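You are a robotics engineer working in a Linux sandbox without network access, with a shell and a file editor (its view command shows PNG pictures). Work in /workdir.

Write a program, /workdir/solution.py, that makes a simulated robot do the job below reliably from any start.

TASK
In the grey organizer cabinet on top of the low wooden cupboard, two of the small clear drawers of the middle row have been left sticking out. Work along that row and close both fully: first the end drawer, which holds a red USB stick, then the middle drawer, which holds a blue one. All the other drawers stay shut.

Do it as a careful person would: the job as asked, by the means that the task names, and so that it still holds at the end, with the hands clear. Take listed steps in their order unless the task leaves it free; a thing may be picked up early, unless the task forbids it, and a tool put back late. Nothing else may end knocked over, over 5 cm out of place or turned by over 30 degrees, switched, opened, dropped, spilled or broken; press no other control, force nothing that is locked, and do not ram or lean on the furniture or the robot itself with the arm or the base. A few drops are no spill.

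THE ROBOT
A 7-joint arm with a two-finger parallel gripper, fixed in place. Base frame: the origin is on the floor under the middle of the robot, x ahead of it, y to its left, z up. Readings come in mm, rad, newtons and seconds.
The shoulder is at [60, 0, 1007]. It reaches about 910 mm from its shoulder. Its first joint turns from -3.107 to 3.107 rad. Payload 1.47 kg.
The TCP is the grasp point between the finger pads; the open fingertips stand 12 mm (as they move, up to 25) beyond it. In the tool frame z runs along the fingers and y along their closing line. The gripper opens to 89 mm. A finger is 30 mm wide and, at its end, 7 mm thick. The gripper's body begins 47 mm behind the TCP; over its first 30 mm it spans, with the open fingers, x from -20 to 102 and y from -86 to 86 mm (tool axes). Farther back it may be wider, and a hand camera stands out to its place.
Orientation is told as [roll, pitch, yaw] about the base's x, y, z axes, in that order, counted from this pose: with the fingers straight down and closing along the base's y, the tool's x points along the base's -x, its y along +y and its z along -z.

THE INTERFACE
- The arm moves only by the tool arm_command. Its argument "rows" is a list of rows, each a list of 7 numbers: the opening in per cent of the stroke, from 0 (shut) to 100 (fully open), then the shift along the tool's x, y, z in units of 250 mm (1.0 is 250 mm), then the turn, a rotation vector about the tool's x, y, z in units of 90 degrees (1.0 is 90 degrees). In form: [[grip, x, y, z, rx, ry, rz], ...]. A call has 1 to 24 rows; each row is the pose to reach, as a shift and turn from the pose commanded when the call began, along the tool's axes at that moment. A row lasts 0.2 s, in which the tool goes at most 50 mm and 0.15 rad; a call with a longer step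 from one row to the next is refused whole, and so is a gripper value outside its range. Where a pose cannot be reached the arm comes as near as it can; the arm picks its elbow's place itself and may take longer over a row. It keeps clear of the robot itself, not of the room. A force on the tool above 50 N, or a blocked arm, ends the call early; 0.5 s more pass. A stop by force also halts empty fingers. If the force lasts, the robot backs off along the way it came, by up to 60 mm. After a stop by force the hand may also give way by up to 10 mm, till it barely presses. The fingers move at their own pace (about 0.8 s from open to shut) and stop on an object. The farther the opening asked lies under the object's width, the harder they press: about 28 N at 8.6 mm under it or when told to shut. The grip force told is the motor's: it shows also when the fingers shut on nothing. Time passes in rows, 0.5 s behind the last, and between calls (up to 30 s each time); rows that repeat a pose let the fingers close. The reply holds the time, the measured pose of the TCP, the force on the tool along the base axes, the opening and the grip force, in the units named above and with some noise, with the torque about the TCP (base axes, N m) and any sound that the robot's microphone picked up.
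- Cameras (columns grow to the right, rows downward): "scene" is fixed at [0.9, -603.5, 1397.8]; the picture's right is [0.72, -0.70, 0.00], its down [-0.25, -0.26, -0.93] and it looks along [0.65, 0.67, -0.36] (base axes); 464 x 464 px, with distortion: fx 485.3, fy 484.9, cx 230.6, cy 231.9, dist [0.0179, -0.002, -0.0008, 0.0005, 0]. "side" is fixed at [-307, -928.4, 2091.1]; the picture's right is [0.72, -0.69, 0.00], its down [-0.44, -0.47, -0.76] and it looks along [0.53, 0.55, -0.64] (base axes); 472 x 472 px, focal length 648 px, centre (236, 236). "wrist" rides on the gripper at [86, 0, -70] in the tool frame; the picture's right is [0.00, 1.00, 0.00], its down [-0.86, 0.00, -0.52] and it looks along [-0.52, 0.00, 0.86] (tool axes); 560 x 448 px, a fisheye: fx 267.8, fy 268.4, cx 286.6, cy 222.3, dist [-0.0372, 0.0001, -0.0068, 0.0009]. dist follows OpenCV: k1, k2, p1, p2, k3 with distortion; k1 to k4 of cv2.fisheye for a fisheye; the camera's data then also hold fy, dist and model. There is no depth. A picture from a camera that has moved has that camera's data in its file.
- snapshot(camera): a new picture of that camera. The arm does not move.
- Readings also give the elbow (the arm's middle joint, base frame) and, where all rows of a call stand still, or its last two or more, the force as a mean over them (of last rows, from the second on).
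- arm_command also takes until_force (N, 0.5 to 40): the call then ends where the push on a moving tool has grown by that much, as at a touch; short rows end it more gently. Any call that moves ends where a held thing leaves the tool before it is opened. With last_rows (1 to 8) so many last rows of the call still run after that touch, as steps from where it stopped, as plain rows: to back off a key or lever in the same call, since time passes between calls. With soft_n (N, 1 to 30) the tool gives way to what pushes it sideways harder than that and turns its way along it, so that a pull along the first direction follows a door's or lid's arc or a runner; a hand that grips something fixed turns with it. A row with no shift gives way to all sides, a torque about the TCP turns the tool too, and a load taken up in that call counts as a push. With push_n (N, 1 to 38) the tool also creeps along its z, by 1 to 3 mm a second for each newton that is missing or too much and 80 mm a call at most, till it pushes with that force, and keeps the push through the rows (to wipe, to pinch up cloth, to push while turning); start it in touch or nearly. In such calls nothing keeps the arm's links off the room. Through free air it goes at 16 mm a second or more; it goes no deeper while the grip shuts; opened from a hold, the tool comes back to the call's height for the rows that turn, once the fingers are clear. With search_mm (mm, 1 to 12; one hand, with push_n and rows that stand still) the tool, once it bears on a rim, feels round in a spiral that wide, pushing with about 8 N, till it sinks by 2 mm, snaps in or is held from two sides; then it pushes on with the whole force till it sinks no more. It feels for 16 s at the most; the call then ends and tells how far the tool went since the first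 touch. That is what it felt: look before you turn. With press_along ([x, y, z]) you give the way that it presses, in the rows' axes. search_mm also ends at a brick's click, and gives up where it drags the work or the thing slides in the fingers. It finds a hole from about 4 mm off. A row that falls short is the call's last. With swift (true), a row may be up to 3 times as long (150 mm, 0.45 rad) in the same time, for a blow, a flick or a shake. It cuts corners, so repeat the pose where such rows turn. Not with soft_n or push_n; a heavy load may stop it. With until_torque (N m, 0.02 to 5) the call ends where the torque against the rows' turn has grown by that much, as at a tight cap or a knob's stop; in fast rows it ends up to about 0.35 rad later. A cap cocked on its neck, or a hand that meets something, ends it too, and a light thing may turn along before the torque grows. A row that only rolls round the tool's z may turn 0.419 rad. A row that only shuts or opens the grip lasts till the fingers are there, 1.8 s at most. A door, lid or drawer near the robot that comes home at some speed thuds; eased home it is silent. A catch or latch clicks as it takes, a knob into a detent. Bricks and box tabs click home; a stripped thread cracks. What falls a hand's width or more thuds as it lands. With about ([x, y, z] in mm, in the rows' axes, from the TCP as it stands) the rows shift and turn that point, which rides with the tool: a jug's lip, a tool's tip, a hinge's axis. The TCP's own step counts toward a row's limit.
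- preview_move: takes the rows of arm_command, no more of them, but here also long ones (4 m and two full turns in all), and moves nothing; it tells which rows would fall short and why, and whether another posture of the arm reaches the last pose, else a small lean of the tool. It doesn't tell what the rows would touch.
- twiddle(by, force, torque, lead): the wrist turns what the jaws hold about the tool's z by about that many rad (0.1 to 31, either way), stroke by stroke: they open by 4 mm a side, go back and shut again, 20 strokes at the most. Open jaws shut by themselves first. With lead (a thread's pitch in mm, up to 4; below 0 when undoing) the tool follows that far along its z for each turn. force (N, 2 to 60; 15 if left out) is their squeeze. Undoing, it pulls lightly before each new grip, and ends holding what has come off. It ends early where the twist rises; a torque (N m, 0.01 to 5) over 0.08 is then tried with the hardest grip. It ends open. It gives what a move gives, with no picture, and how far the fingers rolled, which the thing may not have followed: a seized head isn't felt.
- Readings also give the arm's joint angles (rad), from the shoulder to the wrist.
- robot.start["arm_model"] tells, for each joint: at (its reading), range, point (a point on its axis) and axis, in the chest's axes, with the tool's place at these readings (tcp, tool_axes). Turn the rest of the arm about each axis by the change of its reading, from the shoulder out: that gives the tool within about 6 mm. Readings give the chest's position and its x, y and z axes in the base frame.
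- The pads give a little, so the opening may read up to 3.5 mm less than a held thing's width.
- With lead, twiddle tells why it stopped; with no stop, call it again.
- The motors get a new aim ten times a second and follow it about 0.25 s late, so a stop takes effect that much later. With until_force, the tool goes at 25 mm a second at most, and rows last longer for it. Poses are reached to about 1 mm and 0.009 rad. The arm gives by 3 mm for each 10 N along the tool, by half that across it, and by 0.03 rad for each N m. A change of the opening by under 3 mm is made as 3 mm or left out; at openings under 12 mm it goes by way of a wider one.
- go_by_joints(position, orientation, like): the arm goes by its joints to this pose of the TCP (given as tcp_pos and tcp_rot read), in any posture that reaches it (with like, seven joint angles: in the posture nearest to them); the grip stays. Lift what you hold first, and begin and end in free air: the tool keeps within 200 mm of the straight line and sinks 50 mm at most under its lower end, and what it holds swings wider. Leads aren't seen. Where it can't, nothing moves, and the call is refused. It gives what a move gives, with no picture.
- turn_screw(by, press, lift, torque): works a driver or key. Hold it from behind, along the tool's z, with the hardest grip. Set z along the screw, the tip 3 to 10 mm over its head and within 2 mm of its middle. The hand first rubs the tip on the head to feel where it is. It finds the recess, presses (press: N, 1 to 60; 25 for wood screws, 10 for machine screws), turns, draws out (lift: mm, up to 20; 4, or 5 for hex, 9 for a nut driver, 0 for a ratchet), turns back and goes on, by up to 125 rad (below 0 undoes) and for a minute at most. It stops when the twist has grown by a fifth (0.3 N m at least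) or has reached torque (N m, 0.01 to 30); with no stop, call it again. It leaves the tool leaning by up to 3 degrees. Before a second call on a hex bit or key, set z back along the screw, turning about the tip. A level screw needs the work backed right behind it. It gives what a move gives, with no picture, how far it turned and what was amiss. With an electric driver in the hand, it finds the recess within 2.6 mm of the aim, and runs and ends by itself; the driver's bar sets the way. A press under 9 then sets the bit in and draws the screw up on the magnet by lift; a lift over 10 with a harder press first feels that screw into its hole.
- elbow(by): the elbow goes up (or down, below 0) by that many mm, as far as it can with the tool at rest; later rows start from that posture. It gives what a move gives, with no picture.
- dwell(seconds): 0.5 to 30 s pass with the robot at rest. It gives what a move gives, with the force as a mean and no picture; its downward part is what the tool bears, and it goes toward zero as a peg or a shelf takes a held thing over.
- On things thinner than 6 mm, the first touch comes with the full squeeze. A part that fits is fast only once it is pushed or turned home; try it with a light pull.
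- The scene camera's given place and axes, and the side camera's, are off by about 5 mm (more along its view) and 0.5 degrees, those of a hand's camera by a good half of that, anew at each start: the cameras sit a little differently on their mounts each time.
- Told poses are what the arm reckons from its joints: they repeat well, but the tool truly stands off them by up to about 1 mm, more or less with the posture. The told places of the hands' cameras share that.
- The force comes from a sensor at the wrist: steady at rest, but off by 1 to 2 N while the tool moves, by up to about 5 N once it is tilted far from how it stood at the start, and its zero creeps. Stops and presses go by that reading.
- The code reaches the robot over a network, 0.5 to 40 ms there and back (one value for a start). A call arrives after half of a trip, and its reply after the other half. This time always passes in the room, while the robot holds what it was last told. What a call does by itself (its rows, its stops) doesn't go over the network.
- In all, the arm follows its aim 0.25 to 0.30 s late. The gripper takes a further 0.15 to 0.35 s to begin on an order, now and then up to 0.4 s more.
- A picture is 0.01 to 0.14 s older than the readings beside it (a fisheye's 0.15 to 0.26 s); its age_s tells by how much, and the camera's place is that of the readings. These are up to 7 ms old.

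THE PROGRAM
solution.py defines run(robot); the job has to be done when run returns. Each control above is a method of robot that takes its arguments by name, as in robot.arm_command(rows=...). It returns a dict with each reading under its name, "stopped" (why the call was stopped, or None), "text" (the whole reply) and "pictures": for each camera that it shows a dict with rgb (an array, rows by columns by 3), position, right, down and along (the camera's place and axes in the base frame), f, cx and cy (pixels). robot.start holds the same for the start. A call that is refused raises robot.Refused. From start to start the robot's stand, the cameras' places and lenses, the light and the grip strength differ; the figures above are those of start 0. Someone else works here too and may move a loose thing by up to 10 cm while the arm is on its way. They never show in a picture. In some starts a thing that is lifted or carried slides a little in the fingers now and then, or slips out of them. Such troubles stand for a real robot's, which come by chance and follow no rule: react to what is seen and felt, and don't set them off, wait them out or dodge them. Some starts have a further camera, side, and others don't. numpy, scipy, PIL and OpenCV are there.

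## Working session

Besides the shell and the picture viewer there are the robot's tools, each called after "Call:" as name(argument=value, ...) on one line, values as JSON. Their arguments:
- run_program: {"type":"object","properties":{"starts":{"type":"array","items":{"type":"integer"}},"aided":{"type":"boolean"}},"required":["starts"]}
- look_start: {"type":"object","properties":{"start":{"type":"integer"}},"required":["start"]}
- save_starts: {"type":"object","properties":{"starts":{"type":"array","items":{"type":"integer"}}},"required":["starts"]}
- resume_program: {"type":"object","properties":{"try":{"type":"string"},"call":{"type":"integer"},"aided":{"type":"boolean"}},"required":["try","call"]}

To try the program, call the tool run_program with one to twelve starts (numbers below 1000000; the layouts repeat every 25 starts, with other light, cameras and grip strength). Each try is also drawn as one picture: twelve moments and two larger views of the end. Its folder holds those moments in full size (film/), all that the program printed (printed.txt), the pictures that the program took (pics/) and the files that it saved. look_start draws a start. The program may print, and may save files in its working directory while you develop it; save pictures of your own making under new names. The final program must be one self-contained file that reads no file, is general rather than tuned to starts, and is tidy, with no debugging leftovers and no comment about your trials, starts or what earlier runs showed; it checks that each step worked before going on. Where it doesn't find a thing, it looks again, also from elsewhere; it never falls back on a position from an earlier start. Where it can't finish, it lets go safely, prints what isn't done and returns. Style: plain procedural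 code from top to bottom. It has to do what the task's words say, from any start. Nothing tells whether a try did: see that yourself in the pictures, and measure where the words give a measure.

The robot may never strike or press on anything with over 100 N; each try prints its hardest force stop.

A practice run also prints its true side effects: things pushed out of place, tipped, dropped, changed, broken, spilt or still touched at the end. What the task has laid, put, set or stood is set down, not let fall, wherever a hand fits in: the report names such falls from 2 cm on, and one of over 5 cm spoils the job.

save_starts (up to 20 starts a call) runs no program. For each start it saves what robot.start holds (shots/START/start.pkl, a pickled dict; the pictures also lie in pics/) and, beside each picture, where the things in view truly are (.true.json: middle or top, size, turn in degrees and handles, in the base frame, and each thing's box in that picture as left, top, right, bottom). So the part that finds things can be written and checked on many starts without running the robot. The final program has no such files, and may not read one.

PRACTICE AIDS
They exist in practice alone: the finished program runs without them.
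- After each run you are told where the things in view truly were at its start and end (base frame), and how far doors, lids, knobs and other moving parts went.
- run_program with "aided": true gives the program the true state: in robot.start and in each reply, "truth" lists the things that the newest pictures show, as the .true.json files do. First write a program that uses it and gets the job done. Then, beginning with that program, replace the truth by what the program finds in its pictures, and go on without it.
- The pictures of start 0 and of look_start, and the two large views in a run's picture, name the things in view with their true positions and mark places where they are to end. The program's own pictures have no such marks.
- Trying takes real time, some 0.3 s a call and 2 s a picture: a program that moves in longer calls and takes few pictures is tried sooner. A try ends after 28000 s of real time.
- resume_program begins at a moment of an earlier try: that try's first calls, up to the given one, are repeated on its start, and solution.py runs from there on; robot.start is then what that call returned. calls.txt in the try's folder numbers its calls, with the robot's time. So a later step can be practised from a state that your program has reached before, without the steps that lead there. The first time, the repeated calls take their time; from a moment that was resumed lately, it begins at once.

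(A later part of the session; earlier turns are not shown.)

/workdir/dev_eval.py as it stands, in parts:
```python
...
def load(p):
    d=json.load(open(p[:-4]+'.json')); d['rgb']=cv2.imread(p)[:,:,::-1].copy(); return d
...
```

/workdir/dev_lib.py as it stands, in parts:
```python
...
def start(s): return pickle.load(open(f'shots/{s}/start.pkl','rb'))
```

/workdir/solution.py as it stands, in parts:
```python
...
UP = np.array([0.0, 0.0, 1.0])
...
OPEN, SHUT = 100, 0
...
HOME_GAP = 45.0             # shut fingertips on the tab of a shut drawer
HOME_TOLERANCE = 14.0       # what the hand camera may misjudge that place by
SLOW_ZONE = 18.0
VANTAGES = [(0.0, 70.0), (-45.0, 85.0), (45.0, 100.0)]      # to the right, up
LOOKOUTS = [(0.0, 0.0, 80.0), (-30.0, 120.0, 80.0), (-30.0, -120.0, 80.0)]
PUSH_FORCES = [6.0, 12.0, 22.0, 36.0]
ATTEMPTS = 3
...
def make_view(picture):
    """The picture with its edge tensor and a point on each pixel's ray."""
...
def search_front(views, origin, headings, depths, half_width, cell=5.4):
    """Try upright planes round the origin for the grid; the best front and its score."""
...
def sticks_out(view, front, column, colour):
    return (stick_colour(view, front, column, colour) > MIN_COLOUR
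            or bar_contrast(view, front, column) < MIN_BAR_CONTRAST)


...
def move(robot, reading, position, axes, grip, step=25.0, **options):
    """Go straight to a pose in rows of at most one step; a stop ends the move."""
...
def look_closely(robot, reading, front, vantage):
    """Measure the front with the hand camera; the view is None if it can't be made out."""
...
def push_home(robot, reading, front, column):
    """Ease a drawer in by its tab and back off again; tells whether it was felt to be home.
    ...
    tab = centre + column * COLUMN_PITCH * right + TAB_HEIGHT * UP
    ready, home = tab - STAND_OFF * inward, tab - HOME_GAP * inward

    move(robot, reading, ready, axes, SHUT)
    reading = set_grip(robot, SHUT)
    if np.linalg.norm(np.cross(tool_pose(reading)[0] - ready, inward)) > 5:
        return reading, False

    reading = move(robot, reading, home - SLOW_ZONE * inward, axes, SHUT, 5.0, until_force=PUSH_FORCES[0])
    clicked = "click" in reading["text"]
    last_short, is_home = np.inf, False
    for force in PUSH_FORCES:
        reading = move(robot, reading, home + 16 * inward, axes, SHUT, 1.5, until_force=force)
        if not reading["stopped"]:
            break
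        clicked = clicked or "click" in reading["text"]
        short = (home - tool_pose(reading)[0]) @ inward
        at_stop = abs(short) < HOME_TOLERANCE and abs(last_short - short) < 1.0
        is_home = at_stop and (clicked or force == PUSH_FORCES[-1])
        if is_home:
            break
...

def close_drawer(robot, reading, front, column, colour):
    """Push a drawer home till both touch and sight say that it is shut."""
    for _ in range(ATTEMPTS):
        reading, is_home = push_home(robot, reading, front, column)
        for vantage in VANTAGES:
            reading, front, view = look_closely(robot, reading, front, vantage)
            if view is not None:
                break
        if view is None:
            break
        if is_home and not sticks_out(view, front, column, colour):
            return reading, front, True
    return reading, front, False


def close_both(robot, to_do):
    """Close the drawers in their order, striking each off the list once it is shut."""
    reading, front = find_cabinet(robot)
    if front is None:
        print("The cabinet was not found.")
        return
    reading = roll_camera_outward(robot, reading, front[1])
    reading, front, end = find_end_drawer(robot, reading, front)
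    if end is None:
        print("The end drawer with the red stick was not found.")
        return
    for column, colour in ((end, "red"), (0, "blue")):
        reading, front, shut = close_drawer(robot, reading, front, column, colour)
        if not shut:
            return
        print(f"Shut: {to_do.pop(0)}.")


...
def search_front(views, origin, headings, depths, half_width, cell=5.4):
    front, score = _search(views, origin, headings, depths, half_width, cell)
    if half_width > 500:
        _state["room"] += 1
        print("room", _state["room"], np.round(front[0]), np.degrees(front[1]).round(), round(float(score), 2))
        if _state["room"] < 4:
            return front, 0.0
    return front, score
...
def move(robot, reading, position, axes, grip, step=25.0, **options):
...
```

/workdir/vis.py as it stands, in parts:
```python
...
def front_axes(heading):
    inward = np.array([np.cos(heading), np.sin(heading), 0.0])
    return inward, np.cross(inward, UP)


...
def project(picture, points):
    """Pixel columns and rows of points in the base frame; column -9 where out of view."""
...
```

```bash
cd /workdir && ls && diff solution_v1.py solution.py | head -50
```

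```text
a.txt
b.txt
dev_bar.py
dev_col.py
dev_det.py
dev_eval.py
dev_fine.py
dev_geo.py
dev_geo2.py
dev_lib.py
dev_list.py
dev_list2.py
dev_maps.py
dev_sum.py
dev_t1.py
dev_zoom.py
pics
runs
shots
solution.py
solution_v1.py
start0
vis.py
365a366,397
> 
> 
> # ---- temporary fault injection ----
> _search = search_front
> _state = {"room": 0, "close": 0}
> def search_front(views, origin, headings, depths, half_width, cell=5.4):
>     front, score = _search(views, origin, headings, depths, half_width, cell)
>     if half_width > 500:
>         _state["room"] += 1
>         print("room", _state["room"], np.round(front[0]), np.degrees(front[1]).round(), round(float(score), 2))
>         if _state["room"] < 4:
>             return front, 0.0
>     return front, score
> _fit = fit_front
> def fit_front(view, front):
>     f, s = _fit(view, front)
>     _state["close"] += 1
>     print("close", _state["close"], np.round(f[0], 1), np.degrees(f[1]).round(1), round(float(s), 2),
>           [round(float(stick_colour(view, f, c, k)), 2) for c, k in ((-1, "red"), (0, "blue"), (1, "red"))],
>           [round(float(bar_contrast(view, f, c)), 2) for c in (-1, 0, 1)])
>     if _state["close"] in (1, 2, 4, 6, 7):
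>         return f, 0.0
>     return f, s
> _move = move
> def move(robot, reading, position, axes, grip, step=25.0, **options):
>     r = _move(robot, reading, position, axes, grip, step, **options)
>     if options:
>         print("push", options, np.round(r["tcp_pos"], 1), r["stopped"], "click" in r["text"], r["ft_force"])
>     else:
>         print("move err", np.round(np.linalg.norm(position - r["tcp_pos"]), 1), r["stopped"])
>     r = dict(r); r["text"] = r["text"].replace("click", "")
>     return r
```

```bash
cd /workdir && cp solution_v1.py solution.py && python3 - <<'EOF'
s=open('solution.py').read()
s=s.replace('''HOME_TOLERANCE = 14.0       # what the hand camera may misjudge that place by
SLOW_ZONE = 18.0
''','''HOME_TOLERANCE = 18.0       # what the hand camera may misjudge that place by
OVERTRAVEL = 40.0           # covers that and the arm's give under the firmest push
''')
s=s.replace('''    reading = move(robot, reading, home - SLOW_ZONE * inward, axes, SHUT, 5.0, until_force=PUSH_FORCES[0])
''','''    nearly_home = home - HOME_TOLERANCE * inward
    reading = move(robot, reading, nearly_home, axes, SHUT, 5.0, until_force=PUSH_FORCES[0])
''')
s=s.replace("home + 16 * inward","home + OVERTRAVEL * inward")
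old=s[s.index("def close_drawer("):s.index("def close_both(")]
new='''def check_by_sight(robot, reading, front, column, colour):
    """Tells whether a drawer is seen to be shut, looking from elsewhere in case of doubt."""
    for vantage in VANTAGES:
        reading, front, view = look_closely(robot, reading, front, vantage)
        if view is not None and not sticks_out(view, front, column, colour):
            return reading, front, True
    return reading, front, False


def close_drawer(robot, reading, front, column, colour):
    """Push a drawer home till both touch and sight say that it is shut."""
    for _ in range(ATTEMPTS):
        reading, felt_shut = push_home(robot, reading, front, column)
        reading, front, seen_shut = check_by_sight(robot, reading, front, column, colour)
        if felt_shut and seen_shut:
            return reading, front, True
    return reading, front, False


'''
s=s.replace(old,new)
open('solution.py','w').write(s)
EOF
diff solution_v1.py solution.py; cp solution.py solution_v2.py; cat dev_t1.py; nproc
```

```text
26,27c26,27
< HOME_TOLERANCE = 14.0       # what the hand camera may misjudge that place by
< SLOW_ZONE = 18.0
---
> HOME_TOLERANCE = 18.0       # what the hand camera may misjudge that place by
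> OVERTRAVEL = 40.0           # covers that and the arm's give under the firmest push
307c307,308
<     reading = move(robot, reading, home - SLOW_ZONE * inward, axes, SHUT, 5.0, until_force=PUSH_FORCES[0])
---
>     nearly_home = home - HOME_TOLERANCE * inward
>     reading = move(robot, reading, nearly_home, axes, SHUT, 5.0, until_force=PUSH_FORCES[0])
311c312
<         reading = move(robot, reading, home + 16 * inward, axes, SHUT, 1.5, until_force=force)
---
>         reading = move(robot, reading, home + OVERTRAVEL * inward, axes, SHUT, 1.5, until_force=force)
323a325,333
> def check_by_sight(robot, reading, front, column, colour):
>     """Tells whether a drawer is seen to be shut, looking from elsewhere in case of doubt."""
>     for vantage in VANTAGES:
>         reading, front, view = look_closely(robot, reading, front, vantage)
>         if view is not None and not sticks_out(view, front, column, colour):
>             return reading, front, True
>     return reading, front, False
> 
> 
327,334c337,339
<         reading, is_home = push_home(robot, reading, front, column)
<         for vantage in VANTAGES:
<             reading, front, view = look_closely(robot, reading, front, vantage)
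<             if view is not None:
<                 break
<         if view is None:
<             break
<         if is_home and not sticks_out(view, front, column, colour):
---
>         reading, felt_shut = push_home(robot, reading, front, column)
>         reading, front, seen_shut = check_by_sight(robot, reading, front, column, colour)
>         if felt_shut and seen_shut:
from dev_lib import start,truth
from vis import *
import sys,time
cv2.setNumThreads(1)
for s in map(int,sys.argv[2:]):
    P=start(s)['pictures']; H,n=truth(s); O=H+13.5*n; O[2]=984; yt=np.arctan2(n[1],n[0])
    cams=[with_edges(c) for k,c in P.items() if k in sys.argv[1]]
    t=time.time(); o=sweep(cams); b=o[o[:,0].argmax()]
    far=(np.linalg.norm(o[:,2:5]-O,axis=1)>45)|(abs(o[:,1]-yt)>0.25); f=o[far][o[far][:,0].argmax()]
    print(s,'score %.2f'%b[0],b[5:].round(2),'err',(b[2:5]-O).round(),'yaw %.0f'%np.degrees(b[1]-yt),'| false %.2f'%f[0],f[5:].round(2),(f[2:5]-O).round(),'%.0f'%np.degrees(f[1]-yt),'%.1fs'%(time.time()-t),flush=True)
2
```

```bash
cd /workdir && cat > dev_false.py <<'EOF'
import sys,pickle,numpy as np,cv2,time
import solution_v2 as S
cv2.setNumThreads(1)
STANDS={'A':(np.array([655.5,-190,984.]),0.),'B':(np.array([705.5,-40,984.]),0.),'C':(np.array([562.6,434.7,984.]),np.pi/4)}
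def stand(s):
    m=s%25
    return STANDS['A' if m in (0,3,6,9,12) else 'C' if m in (1,4,7,10,13) else 'B']
for s in map(int,sys.argv[1:]):
    st=pickle.load(open(f'shots/{s}/start.pkl','rb')); O,h=stand(s); n,r=S.front_axes(h)
    corners=np.array([O+a*175*r+b*175*S.UP+c*n for a in(-1,1) for b in(-1,1) for c in(-60,160)])
    views=[]
    for k,p in st['pictures'].items():
        c,rw=S.project(p,corners); ok=c!=-9
        rgb=p['rgb'].copy()
        if ok.sum()>2:
            m=np.zeros(rgb.shape[:2],np.uint8); cv2.fillConvexPoly(m,cv2.convexHull(np.c_[c[ok],rw[ok]].astype(np.int32)),255)
            w=cv2.GaussianBlur(cv2.dilate(m,np.ones((9,9),np.uint8)).astype(np.float32)/255,(0,0),4)[...,None]
            rgb=(rgb*(1-w)+cv2.GaussianBlur(rgb,(0,0),25)*w).astype(np.uint8)
        views.append(S.make_view(dict(p,rgb=rgb)))
    f,sc=S.search_front(views,np.array(st['chest position'],float),np.radians(np.arange(-88,89,4)),np.arange(400,950,12),750)
    print(s,len(views),'false %.2f'%sc,np.round(f[0]),round(np.degrees(f[1])),flush=True)
EOF
(OMP_NUM_THREADS=1 python3 dev_false.py 0 1 2 3 4 5 1009 1018 > a.txt &
OMP_NUM_THREADS=1 python3 dev_false.py 6 7 8 10 11 1001 1002 1003 > b.txt; wait); cat a.txt b.txt
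```

```text
0 3 false 0.25 [ 412. -114.  789.] 0
1 3 false 0.32 [ 604.  -59. 1059.] -48
2 3 false 0.29 [406. 213. 740.] 40
3 3 false 0.28 [ 412. -141.  735.] 0
4 3 false 0.31 [ 916. -180.  902.] -44
5 3 false 0.29 [ 539. -453.  822.] -88
1009 3 false 0.27 [ 675. -546.  946.] -4
1018 2 false 0.25 [930. 465. 794.] 60
6 3 false 0.32 [ 587. -590. 1021.] -44
7 3 false 0.31 [ 64. 434. 778.] 88
8 3 false 0.32 [ 620. -751.  762.] -88
10 3 false 0.31 [ 548.  -77. 1080.] -48
11 3 false 0.30 [ 555.  280. 1043.] 60
1001 3 false 0.24 [ 476. -111.  816.] -40
1002 3 false 0.26 [412. -44. 848.] 0
1003 3 false 0.36 [ 214. -405.  854.] -88
```

```bash
cd /workdir && cp solution_v2.py solution.py && cat >> solution.py <<'EOF'


# ---- temporary fault injection ----
_search = search_front
_state = {"room": 0, "close": 0}
def search_front(views, origin, headings, depths, half_width, cell=5.4):
    if half_width > 500:
        views = [v for v in views if v["position"][2] < 1800]
    front, score = _search(views, origin, headings, depths, half_width, cell)
    if half_width > 500:
        k = 0 if front[1] > 0.4 else 1 if front[0][0] < 672 else 2
        a, u = [(109.5, -64.5), (-109.5, 64.5), (109.5, 64.5)][k]
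        print("room", len(views), np.round(front[0]), np.degrees(front[1]).round(), round(float(score), 2), "slip", a, u)
        front = (front[0] + a * front_axes(front[1])[1] + u * UP, front[1])
    return front, score
_fit = fit_front
def fit_front(view, front):
    f, s = _fit(view, front)
    _state["close"] += 1
    print("close", _state["close"], np.round(f[0]), np.degrees(f[1]).round(1), round(float(s), 2))
    if _state["close"] in (2, 3):
        return f, 0.0
    return f, s
_move = move
def move(robot, reading, position, axes, grip, step=25.0, **options):
    r = _move(robot, reading, position, axes, grip, step, **options)
    if options:
        print("push", options["until_force"], np.round(r["tcp_pos"], 1), bool(r["stopped"]), "click" in r["text"])
    r = dict(r); r["text"] = r["text"].replace("click", "")
    return r
EOF
```

```text
(no output)
```

Call:
run_program(starts=[9,4,5])

```text
start 9: the program ran to its end; ended at 75 s after 37 calls; force stops 0; side effects: none; picture: runs/009_start9/film.png
truly, at the start (base frame, mm): third right parts cabinet drawer middle [680.0, -300.0, 973.0], slid to 50.0 (shut 0.0, open 133.0); third middle parts cabinet drawer middle [680.0, -190.0, 973.0], slid to 50.0 (shut 0.0, open 133.0); usb stick middle [661.0, -300.0, 965.0], turned -160.0 degrees; usb stick middle [661.0, -190.0, 965.0], turned -175.0 degrees
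truly, at the end (base frame, mm): third right parts cabinet drawer middle [730.0, -300.0, 973.0], slid to -0.0 (shut 0.0, open 133.0); third middle parts cabinet drawer middle [730.0, -190.0, 973.0], slid to -0.0 (shut 0.0, open 133.0); 1 GB memory module middle [721.0, -190.0, 1026.0], turned -179.0 degrees; second middle parts cabinet drawer middle [730.0, -190.0, 1038.0], slid to 0.0 (shut 0.0, open 133.0); top middle parts cabinet drawer middle [730.0, -190.0, 1102.0], slid to 0.0 (shut 0.0, open 133.0); usb stick middle [720.0, -190.0, 965.0], turned -175.0 degrees; 16 GB memory module middle [721.0, -300.0, 1026.0], turned -175.0 degrees; 2 GB memory module middle [721.0, -81.0, 1026.0], turned 177.0 degrees; usb stick middle [711.0, -81.0, 965.0], turned 170.0 degrees; second right parts cabinet drawer middle [730.0, -300.0, 1038.0], slid to 0.0 (shut 0.0, open 133.0); second left parts cabinet drawer middle [730.0, -81.0, 1038.0], slid to 0.0 (shut 0.0, open 133.0); usb stick middle [716.0, -300.0, 965.0], turned -160.0 degrees; top right parts cabinet drawer middle [730.0, -300.0, 1102.0], slid to 0.0 (shut 0.0, open 133.0); top left parts cabinet drawer middle [730.0, -81.0, 1102.0], slid to 0.0 (shut 0.0, open 133.0); third left parts cabinet drawer middle [730.0, -81.0, 973.0], slid to 0.0 (shut 0.0, open 133.0); fourth middle parts cabinet drawer middle [730.0, -190.0, 909.0], slid to 0.0 (shut 0.0, open 133.0)
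truly, parts that move: third right parts cabinet drawer slides from 0 (shut) to 133 (open) mm: 50 at the start, -0 to 50 on the way, -0 at the end; third middle parts cabinet drawer slides from 0 (shut) to 133 (open) mm: 50 at the start, -0 to 50 on the way, -0 at the end; top left parts cabinet drawer slides from 0 (shut) to 133 (open) mm: 0 at the start, 0 to 0 on the way, 0 at the end; second left parts cabinet drawer slides from 0 (shut) to 133 (open) mm: 0 at the start, 0 to 0 on the way, 0 at the end; top middle parts cabinet drawer slides from 0 (shut) to 133 (open) mm: 0 at the start, 0 to 0 on the way, 0 at the end; second middle parts cabinet drawer slides from 0 (shut) to 133 (open) mm: 0 at the start, 0 to 0 on the way, 0 at the end; third left parts cabinet drawer slides from 0 (shut) to 133 (open) mm: 0 at the start, 0 to 0 on the way, 0 at the end; fourth left parts cabinet drawer slides from 0 (shut) to 133 (open) mm: 0 at the start, 0 to 0 on the way, 0 at the end
room 2 [ 652. -190.  978.] 0.0 0.88 slip -109.5 64.5
close 1 [ 666. -190.  978.] 0.6 0.42
close 2 [ 657. -190.  982.] 0.2 0.45
close 3 [ 656. -188.  982.] -0.4 0.48
close 4 [ 653. -191.  983.] 0.0 0.46
push 6.0 [ 590.4 -299.9  988.5] False False
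push 6.0 [ 610.7 -300.5  988. ] True True
push 12.0 [ 610.7 -300.4  988. ] True False
push 22.0 [ 610.7 -300.6  988.1] True False
push 36.0 [ 610.7 -299.6  988. ] True False
close 5 [ 655. -190.  982.] 0.2 0.48
Shut: the end drawer with the red stick.
push 6.0 [ 592.5 -189.8  986.3] False False
push 6.0 [ 610.7 -189.4  986. ] True True
push 12.0 [ 610.7 -189.4  986.2] True False
push 22.0 [ 611.  -190.5  986.8] True False
push 36.0 [ 610.9 -190.7  986.3] True False
close 6 [ 657. -189.  982.] 0.1 0.52
Shut: the middle drawer with the blue stick.

start 4: the program ran to its end; ended at 82 s after 37 calls; force stops 0; side effects: none; picture: runs/009_start4/film.png
truly, at the start (base frame, mm): third right parts cabinet drawer middle [657.0, 375.0, 973.0], slid to 50.0 (shut 0.0, open 133.0); third middle parts cabinet drawer middle [579.0, 452.0, 973.0], slid to 50.0 (shut 0.0, open 133.0)
truly, at the end (base frame, mm): third right parts cabinet drawer middle [692.0, 410.0, 973.0], slid to -0.0 (shut 0.0, open 133.0); third middle parts cabinet drawer middle [615.0, 488.0, 973.0], slid to -0.0 (shut 0.0, open 133.0); 1 GB memory module middle [609.0, 482.0, 1026.0], turned -134.0 degrees; second middle parts cabinet drawer middle [615.0, 488.0, 1038.0], slid to 0.0 (shut 0.0, open 133.0); top middle parts cabinet drawer middle [615.0, 488.0, 1102.0], slid to 0.0 (shut 0.0, open 133.0); usb stick middle [603.0, 476.0, 965.0], turned -130.0 degrees; 16 GB memory module middle [686.0, 405.0, 1026.0], turned -130.0 degrees; 2 GB memory module middle [532.0, 559.0, 1026.0], turned -138.0 degrees; second right parts cabinet drawer middle [692.0, 410.0, 1038.0], slid to 0.0 (shut 0.0, open 133.0); top right parts cabinet drawer middle [692.0, 410.0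, 1102.0], slid to 0.0 (shut 0.0, open 133.0); second left parts cabinet drawer middle [538.0, 565.0, 1038.0], slid to 0.0 (shut 0.0, open 133.0); usb stick middle [525.0, 552.0, 965.0], turned -145.0 degrees; top left parts cabinet drawer middle [538.0, 565.0, 1102.0], slid to 0.0 (shut 0.0, open 133.0); usb stick middle [686.0, 404.0, 965.0], turned -115.0 degrees; third left parts cabinet drawer middle [538.0, 565.0, 973.0], slid to 0.0 (shut 0.0, open 133.0); fourth middle parts cabinet drawer middle [615.0, 488.0, 909.0], slid to 0.0 (shut 0.0, open 133.0)
truly, parts that move: third right parts cabinet drawer slides from 0 (shut) to 133 (open) mm: 50 at the start, -0 to 50 on the way, -0 at the end; third middle parts cabinet drawer slides from 0 (shut) to 133 (open) mm: 50 at the start, -0 to 50 on the way, -0 at the end; second right parts cabinet drawer slides from 0 (shut) to 133 (open) mm: 0 at the start, 0 to 0 on the way, 0 at the end; fourth right parts cabinet drawer slides from 0 (shut) to 133 (open) mm: 0 at the start, 0 to 0 on the way, 0 at the end; top right parts cabinet drawer slides from 0 (shut) to 133 (open) mm: 0 at the start, 0 to 0 on the way, 0 at the end; second middle parts cabinet drawer slides from 0 (shut) to 133 (open) mm: 0 at the start, 0 to 0 on the way, 0 at the end; fourth middle parts cabinet drawer slides from 0 (shut) to 133 (open) mm: 0 at the start, 0 to 0 on the way, 0 at the end; bottom right parts cabinet drawer slides from 0 (shut) to 133 (open) mm: 0 at the start, 0 to 0 on the way, 0 at the end
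room 3 [560. 428. 983.] 44.0 1.47 slip 109.5 -64.5
close 1 [561. 430. 989.] 47.1 0.49
close 2 [558. 428. 990.] 45.4 0.43
close 3 [558. 431. 990.] 44.3 0.47
close 4 [558. 428. 989.] 45.3 0.43
push 6.0 [591.9 307.5 994.3] False False
push 6.0 [609.5 325.1 994.9] True True
push 12.0 [609.5 325.1 994.9] True False
push 22.0 [609.9 324.7 995.2] True False
push 36.0 [610.5 324.4 994. ] True False
close 5 [558. 429. 990.] 45.6 0.46
Shut: the end drawer with the red stick.
push 6.0 [513.1 383.6 995. ] False False
push 6.0 [532.2 402.3 994.8] True True
push 12.0 [532.2 402.3 994.9] True False
push 22.0 [531.5 403.1 994.9] True False
push 36.0 [532.6 402.3 993.8] True False
close 6 [559. 430. 990.] 45.7 0.49
Shut: the middle drawer with the blue stick.

start 5: the program ran to its end; ended at 82 s after 37 calls; force stops 0; side effects: none; picture: runs/009_start5/film.png
truly, at the start (base frame, mm): third right parts cabinet drawer middle [730.0, -149.0, 973.0], slid to 50.0 (shut 0.0, open 133.0); third middle parts cabinet drawer middle [730.0, -40.0, 973.0], slid to 50.0 (shut 0.0, open 133.0)
truly, at the end (base frame, mm): third right parts cabinet drawer middle [780.0, -149.0, 973.0], slid to -0.0 (shut 0.0, open 133.0); third middle parts cabinet drawer middle [780.0, -40.0, 973.0], slid to -0.0 (shut 0.0, open 133.0); 1 GB memory module middle [771.0, -40.0, 1026.0], turned -179.0 degrees; second middle parts cabinet drawer middle [780.0, -40.0, 1038.0], slid to 0.0 (shut 0.0, open 133.0); top middle parts cabinet drawer middle [780.0, -40.0, 1102.0], slid to 0.0 (shut 0.0, open 133.0); usb stick middle [767.0, -40.0, 965.0], turned -175.0 degrees; 16 GB memory module middle [772.0, -149.0, 1026.0], turned -175.0 degrees; 2 GB memory module middle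 [771.0, 69.0, 1026.0], turned 177.0 degrees; second right parts cabinet drawer middle [780.0, -149.0, 1038.0], slid to 0.0 (shut 0.0, open 133.0); top right parts cabinet drawer middle [780.0, -149.0, 1102.0], slid to 0.0 (shut 0.0, open 133.0); second left parts cabinet drawer middle [780.0, 69.0, 1038.0], slid to 0.0 (shut 0.0, open 133.0); usb stick middle [761.0, 69.0, 965.0], turned 170.0 degrees; usb stick middle [769.0, -149.0, 965.0], turned -160.0 degrees; top left parts cabinet drawer middle [780.0, 69.0, 1102.0], slid to 0.0 (shut 0.0, open 133.0); third left parts cabinet drawer middle [780.0, 69.0, 973.0], slid to 0.0 (shut 0.0, open 133.0); fourth middle parts cabinet drawer middle [780.0, -40.0, 909.0], slid to 0.0 (shut 0.0, open 133.0)
truly, parts that move: third right parts cabinet drawer slides from 0 (shut) to 133 (open) mm: 50 at the start, -0 to 50 on the way, -0 at the end; third middle parts cabinet drawer slides from 0 (shut) to 133 (open) mm: 50 at the start, -0 to 50 on the way, -0 at the end; top right parts cabinet drawer slides from 0 (shut) to 133 (open) mm: 0 at the start, 0 to 0 on the way, 0 at the end; second right parts cabinet drawer slides from 0 (shut) to 133 (open) mm: 0 at the start, 0 to 0 on the way, 0 at the end; top middle parts cabinet drawer slides from 0 (shut) to 133 (open) mm: 0 at the start, 0 to 0 on the way, 0 at the end; second middle parts cabinet drawer slides from 0 (shut) to 133 (open) mm: 0 at the start, 0 to 0 on the way, 0 at the end; top left parts cabinet drawer slides from 0 (shut) to 133 (open) mm: 0 at the start, 0 to 0 on the way, 0 at the end; fourth right parts cabinet drawer slides from 0 (shut) to 133 (open) mm: 0 at the start, 0 to 0 on the way, 0 at the end
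room 3 [688. -33. 994.] 0.0 1.5 slip 109.5 64.5
close 1 [704. -42. 984.] 1.0 0.42
close 2 [702. -40. 986.] 2.9 0.42
close 3 [696. -39. 987.] -0.5 0.46
close 4 [694. -40. 988.] -0.0 0.42
push 6.0 [ 631.3 -149.7  993.1] False False
push 6.0 [ 660.6 -150.1  993. ] True True
push 12.0 [ 660.6 -150.   993.1] True False
push 22.0 [ 660.7 -149.8  993.2] True False
push 36.0 [ 660.7 -149.6  992.5] True False
close 5 [700. -39. 986.] 2.5 0.45
Shut: the end drawer with the red stick.
push 6.0 [637.3 -42.  991.2] False False
push 6.0 [660.5 -40.8 991. ] True True
push 12.0 [660.5 -41.3 991.1] True False
push 22.0 [660.6 -40.5 991.1] True False
push 36.0 [660.9 -40.3 991.3] True False
close 6 [697. -40. 987.] 0.5 0.47
Shut: the middle drawer with the blue stick.
```

```bash
cd /workdir && cp solution_v2.py solution.py && grep -c "temporary" solution.py; python3 -c "import solution" && md5sum solution.py && awk '{ if (length($0) > 110) print FILENAME": "FNR": "length($0) }' solution.py
```

```text
0
03f13892f64c8e39f96cda90388a7c42  solution.py
```

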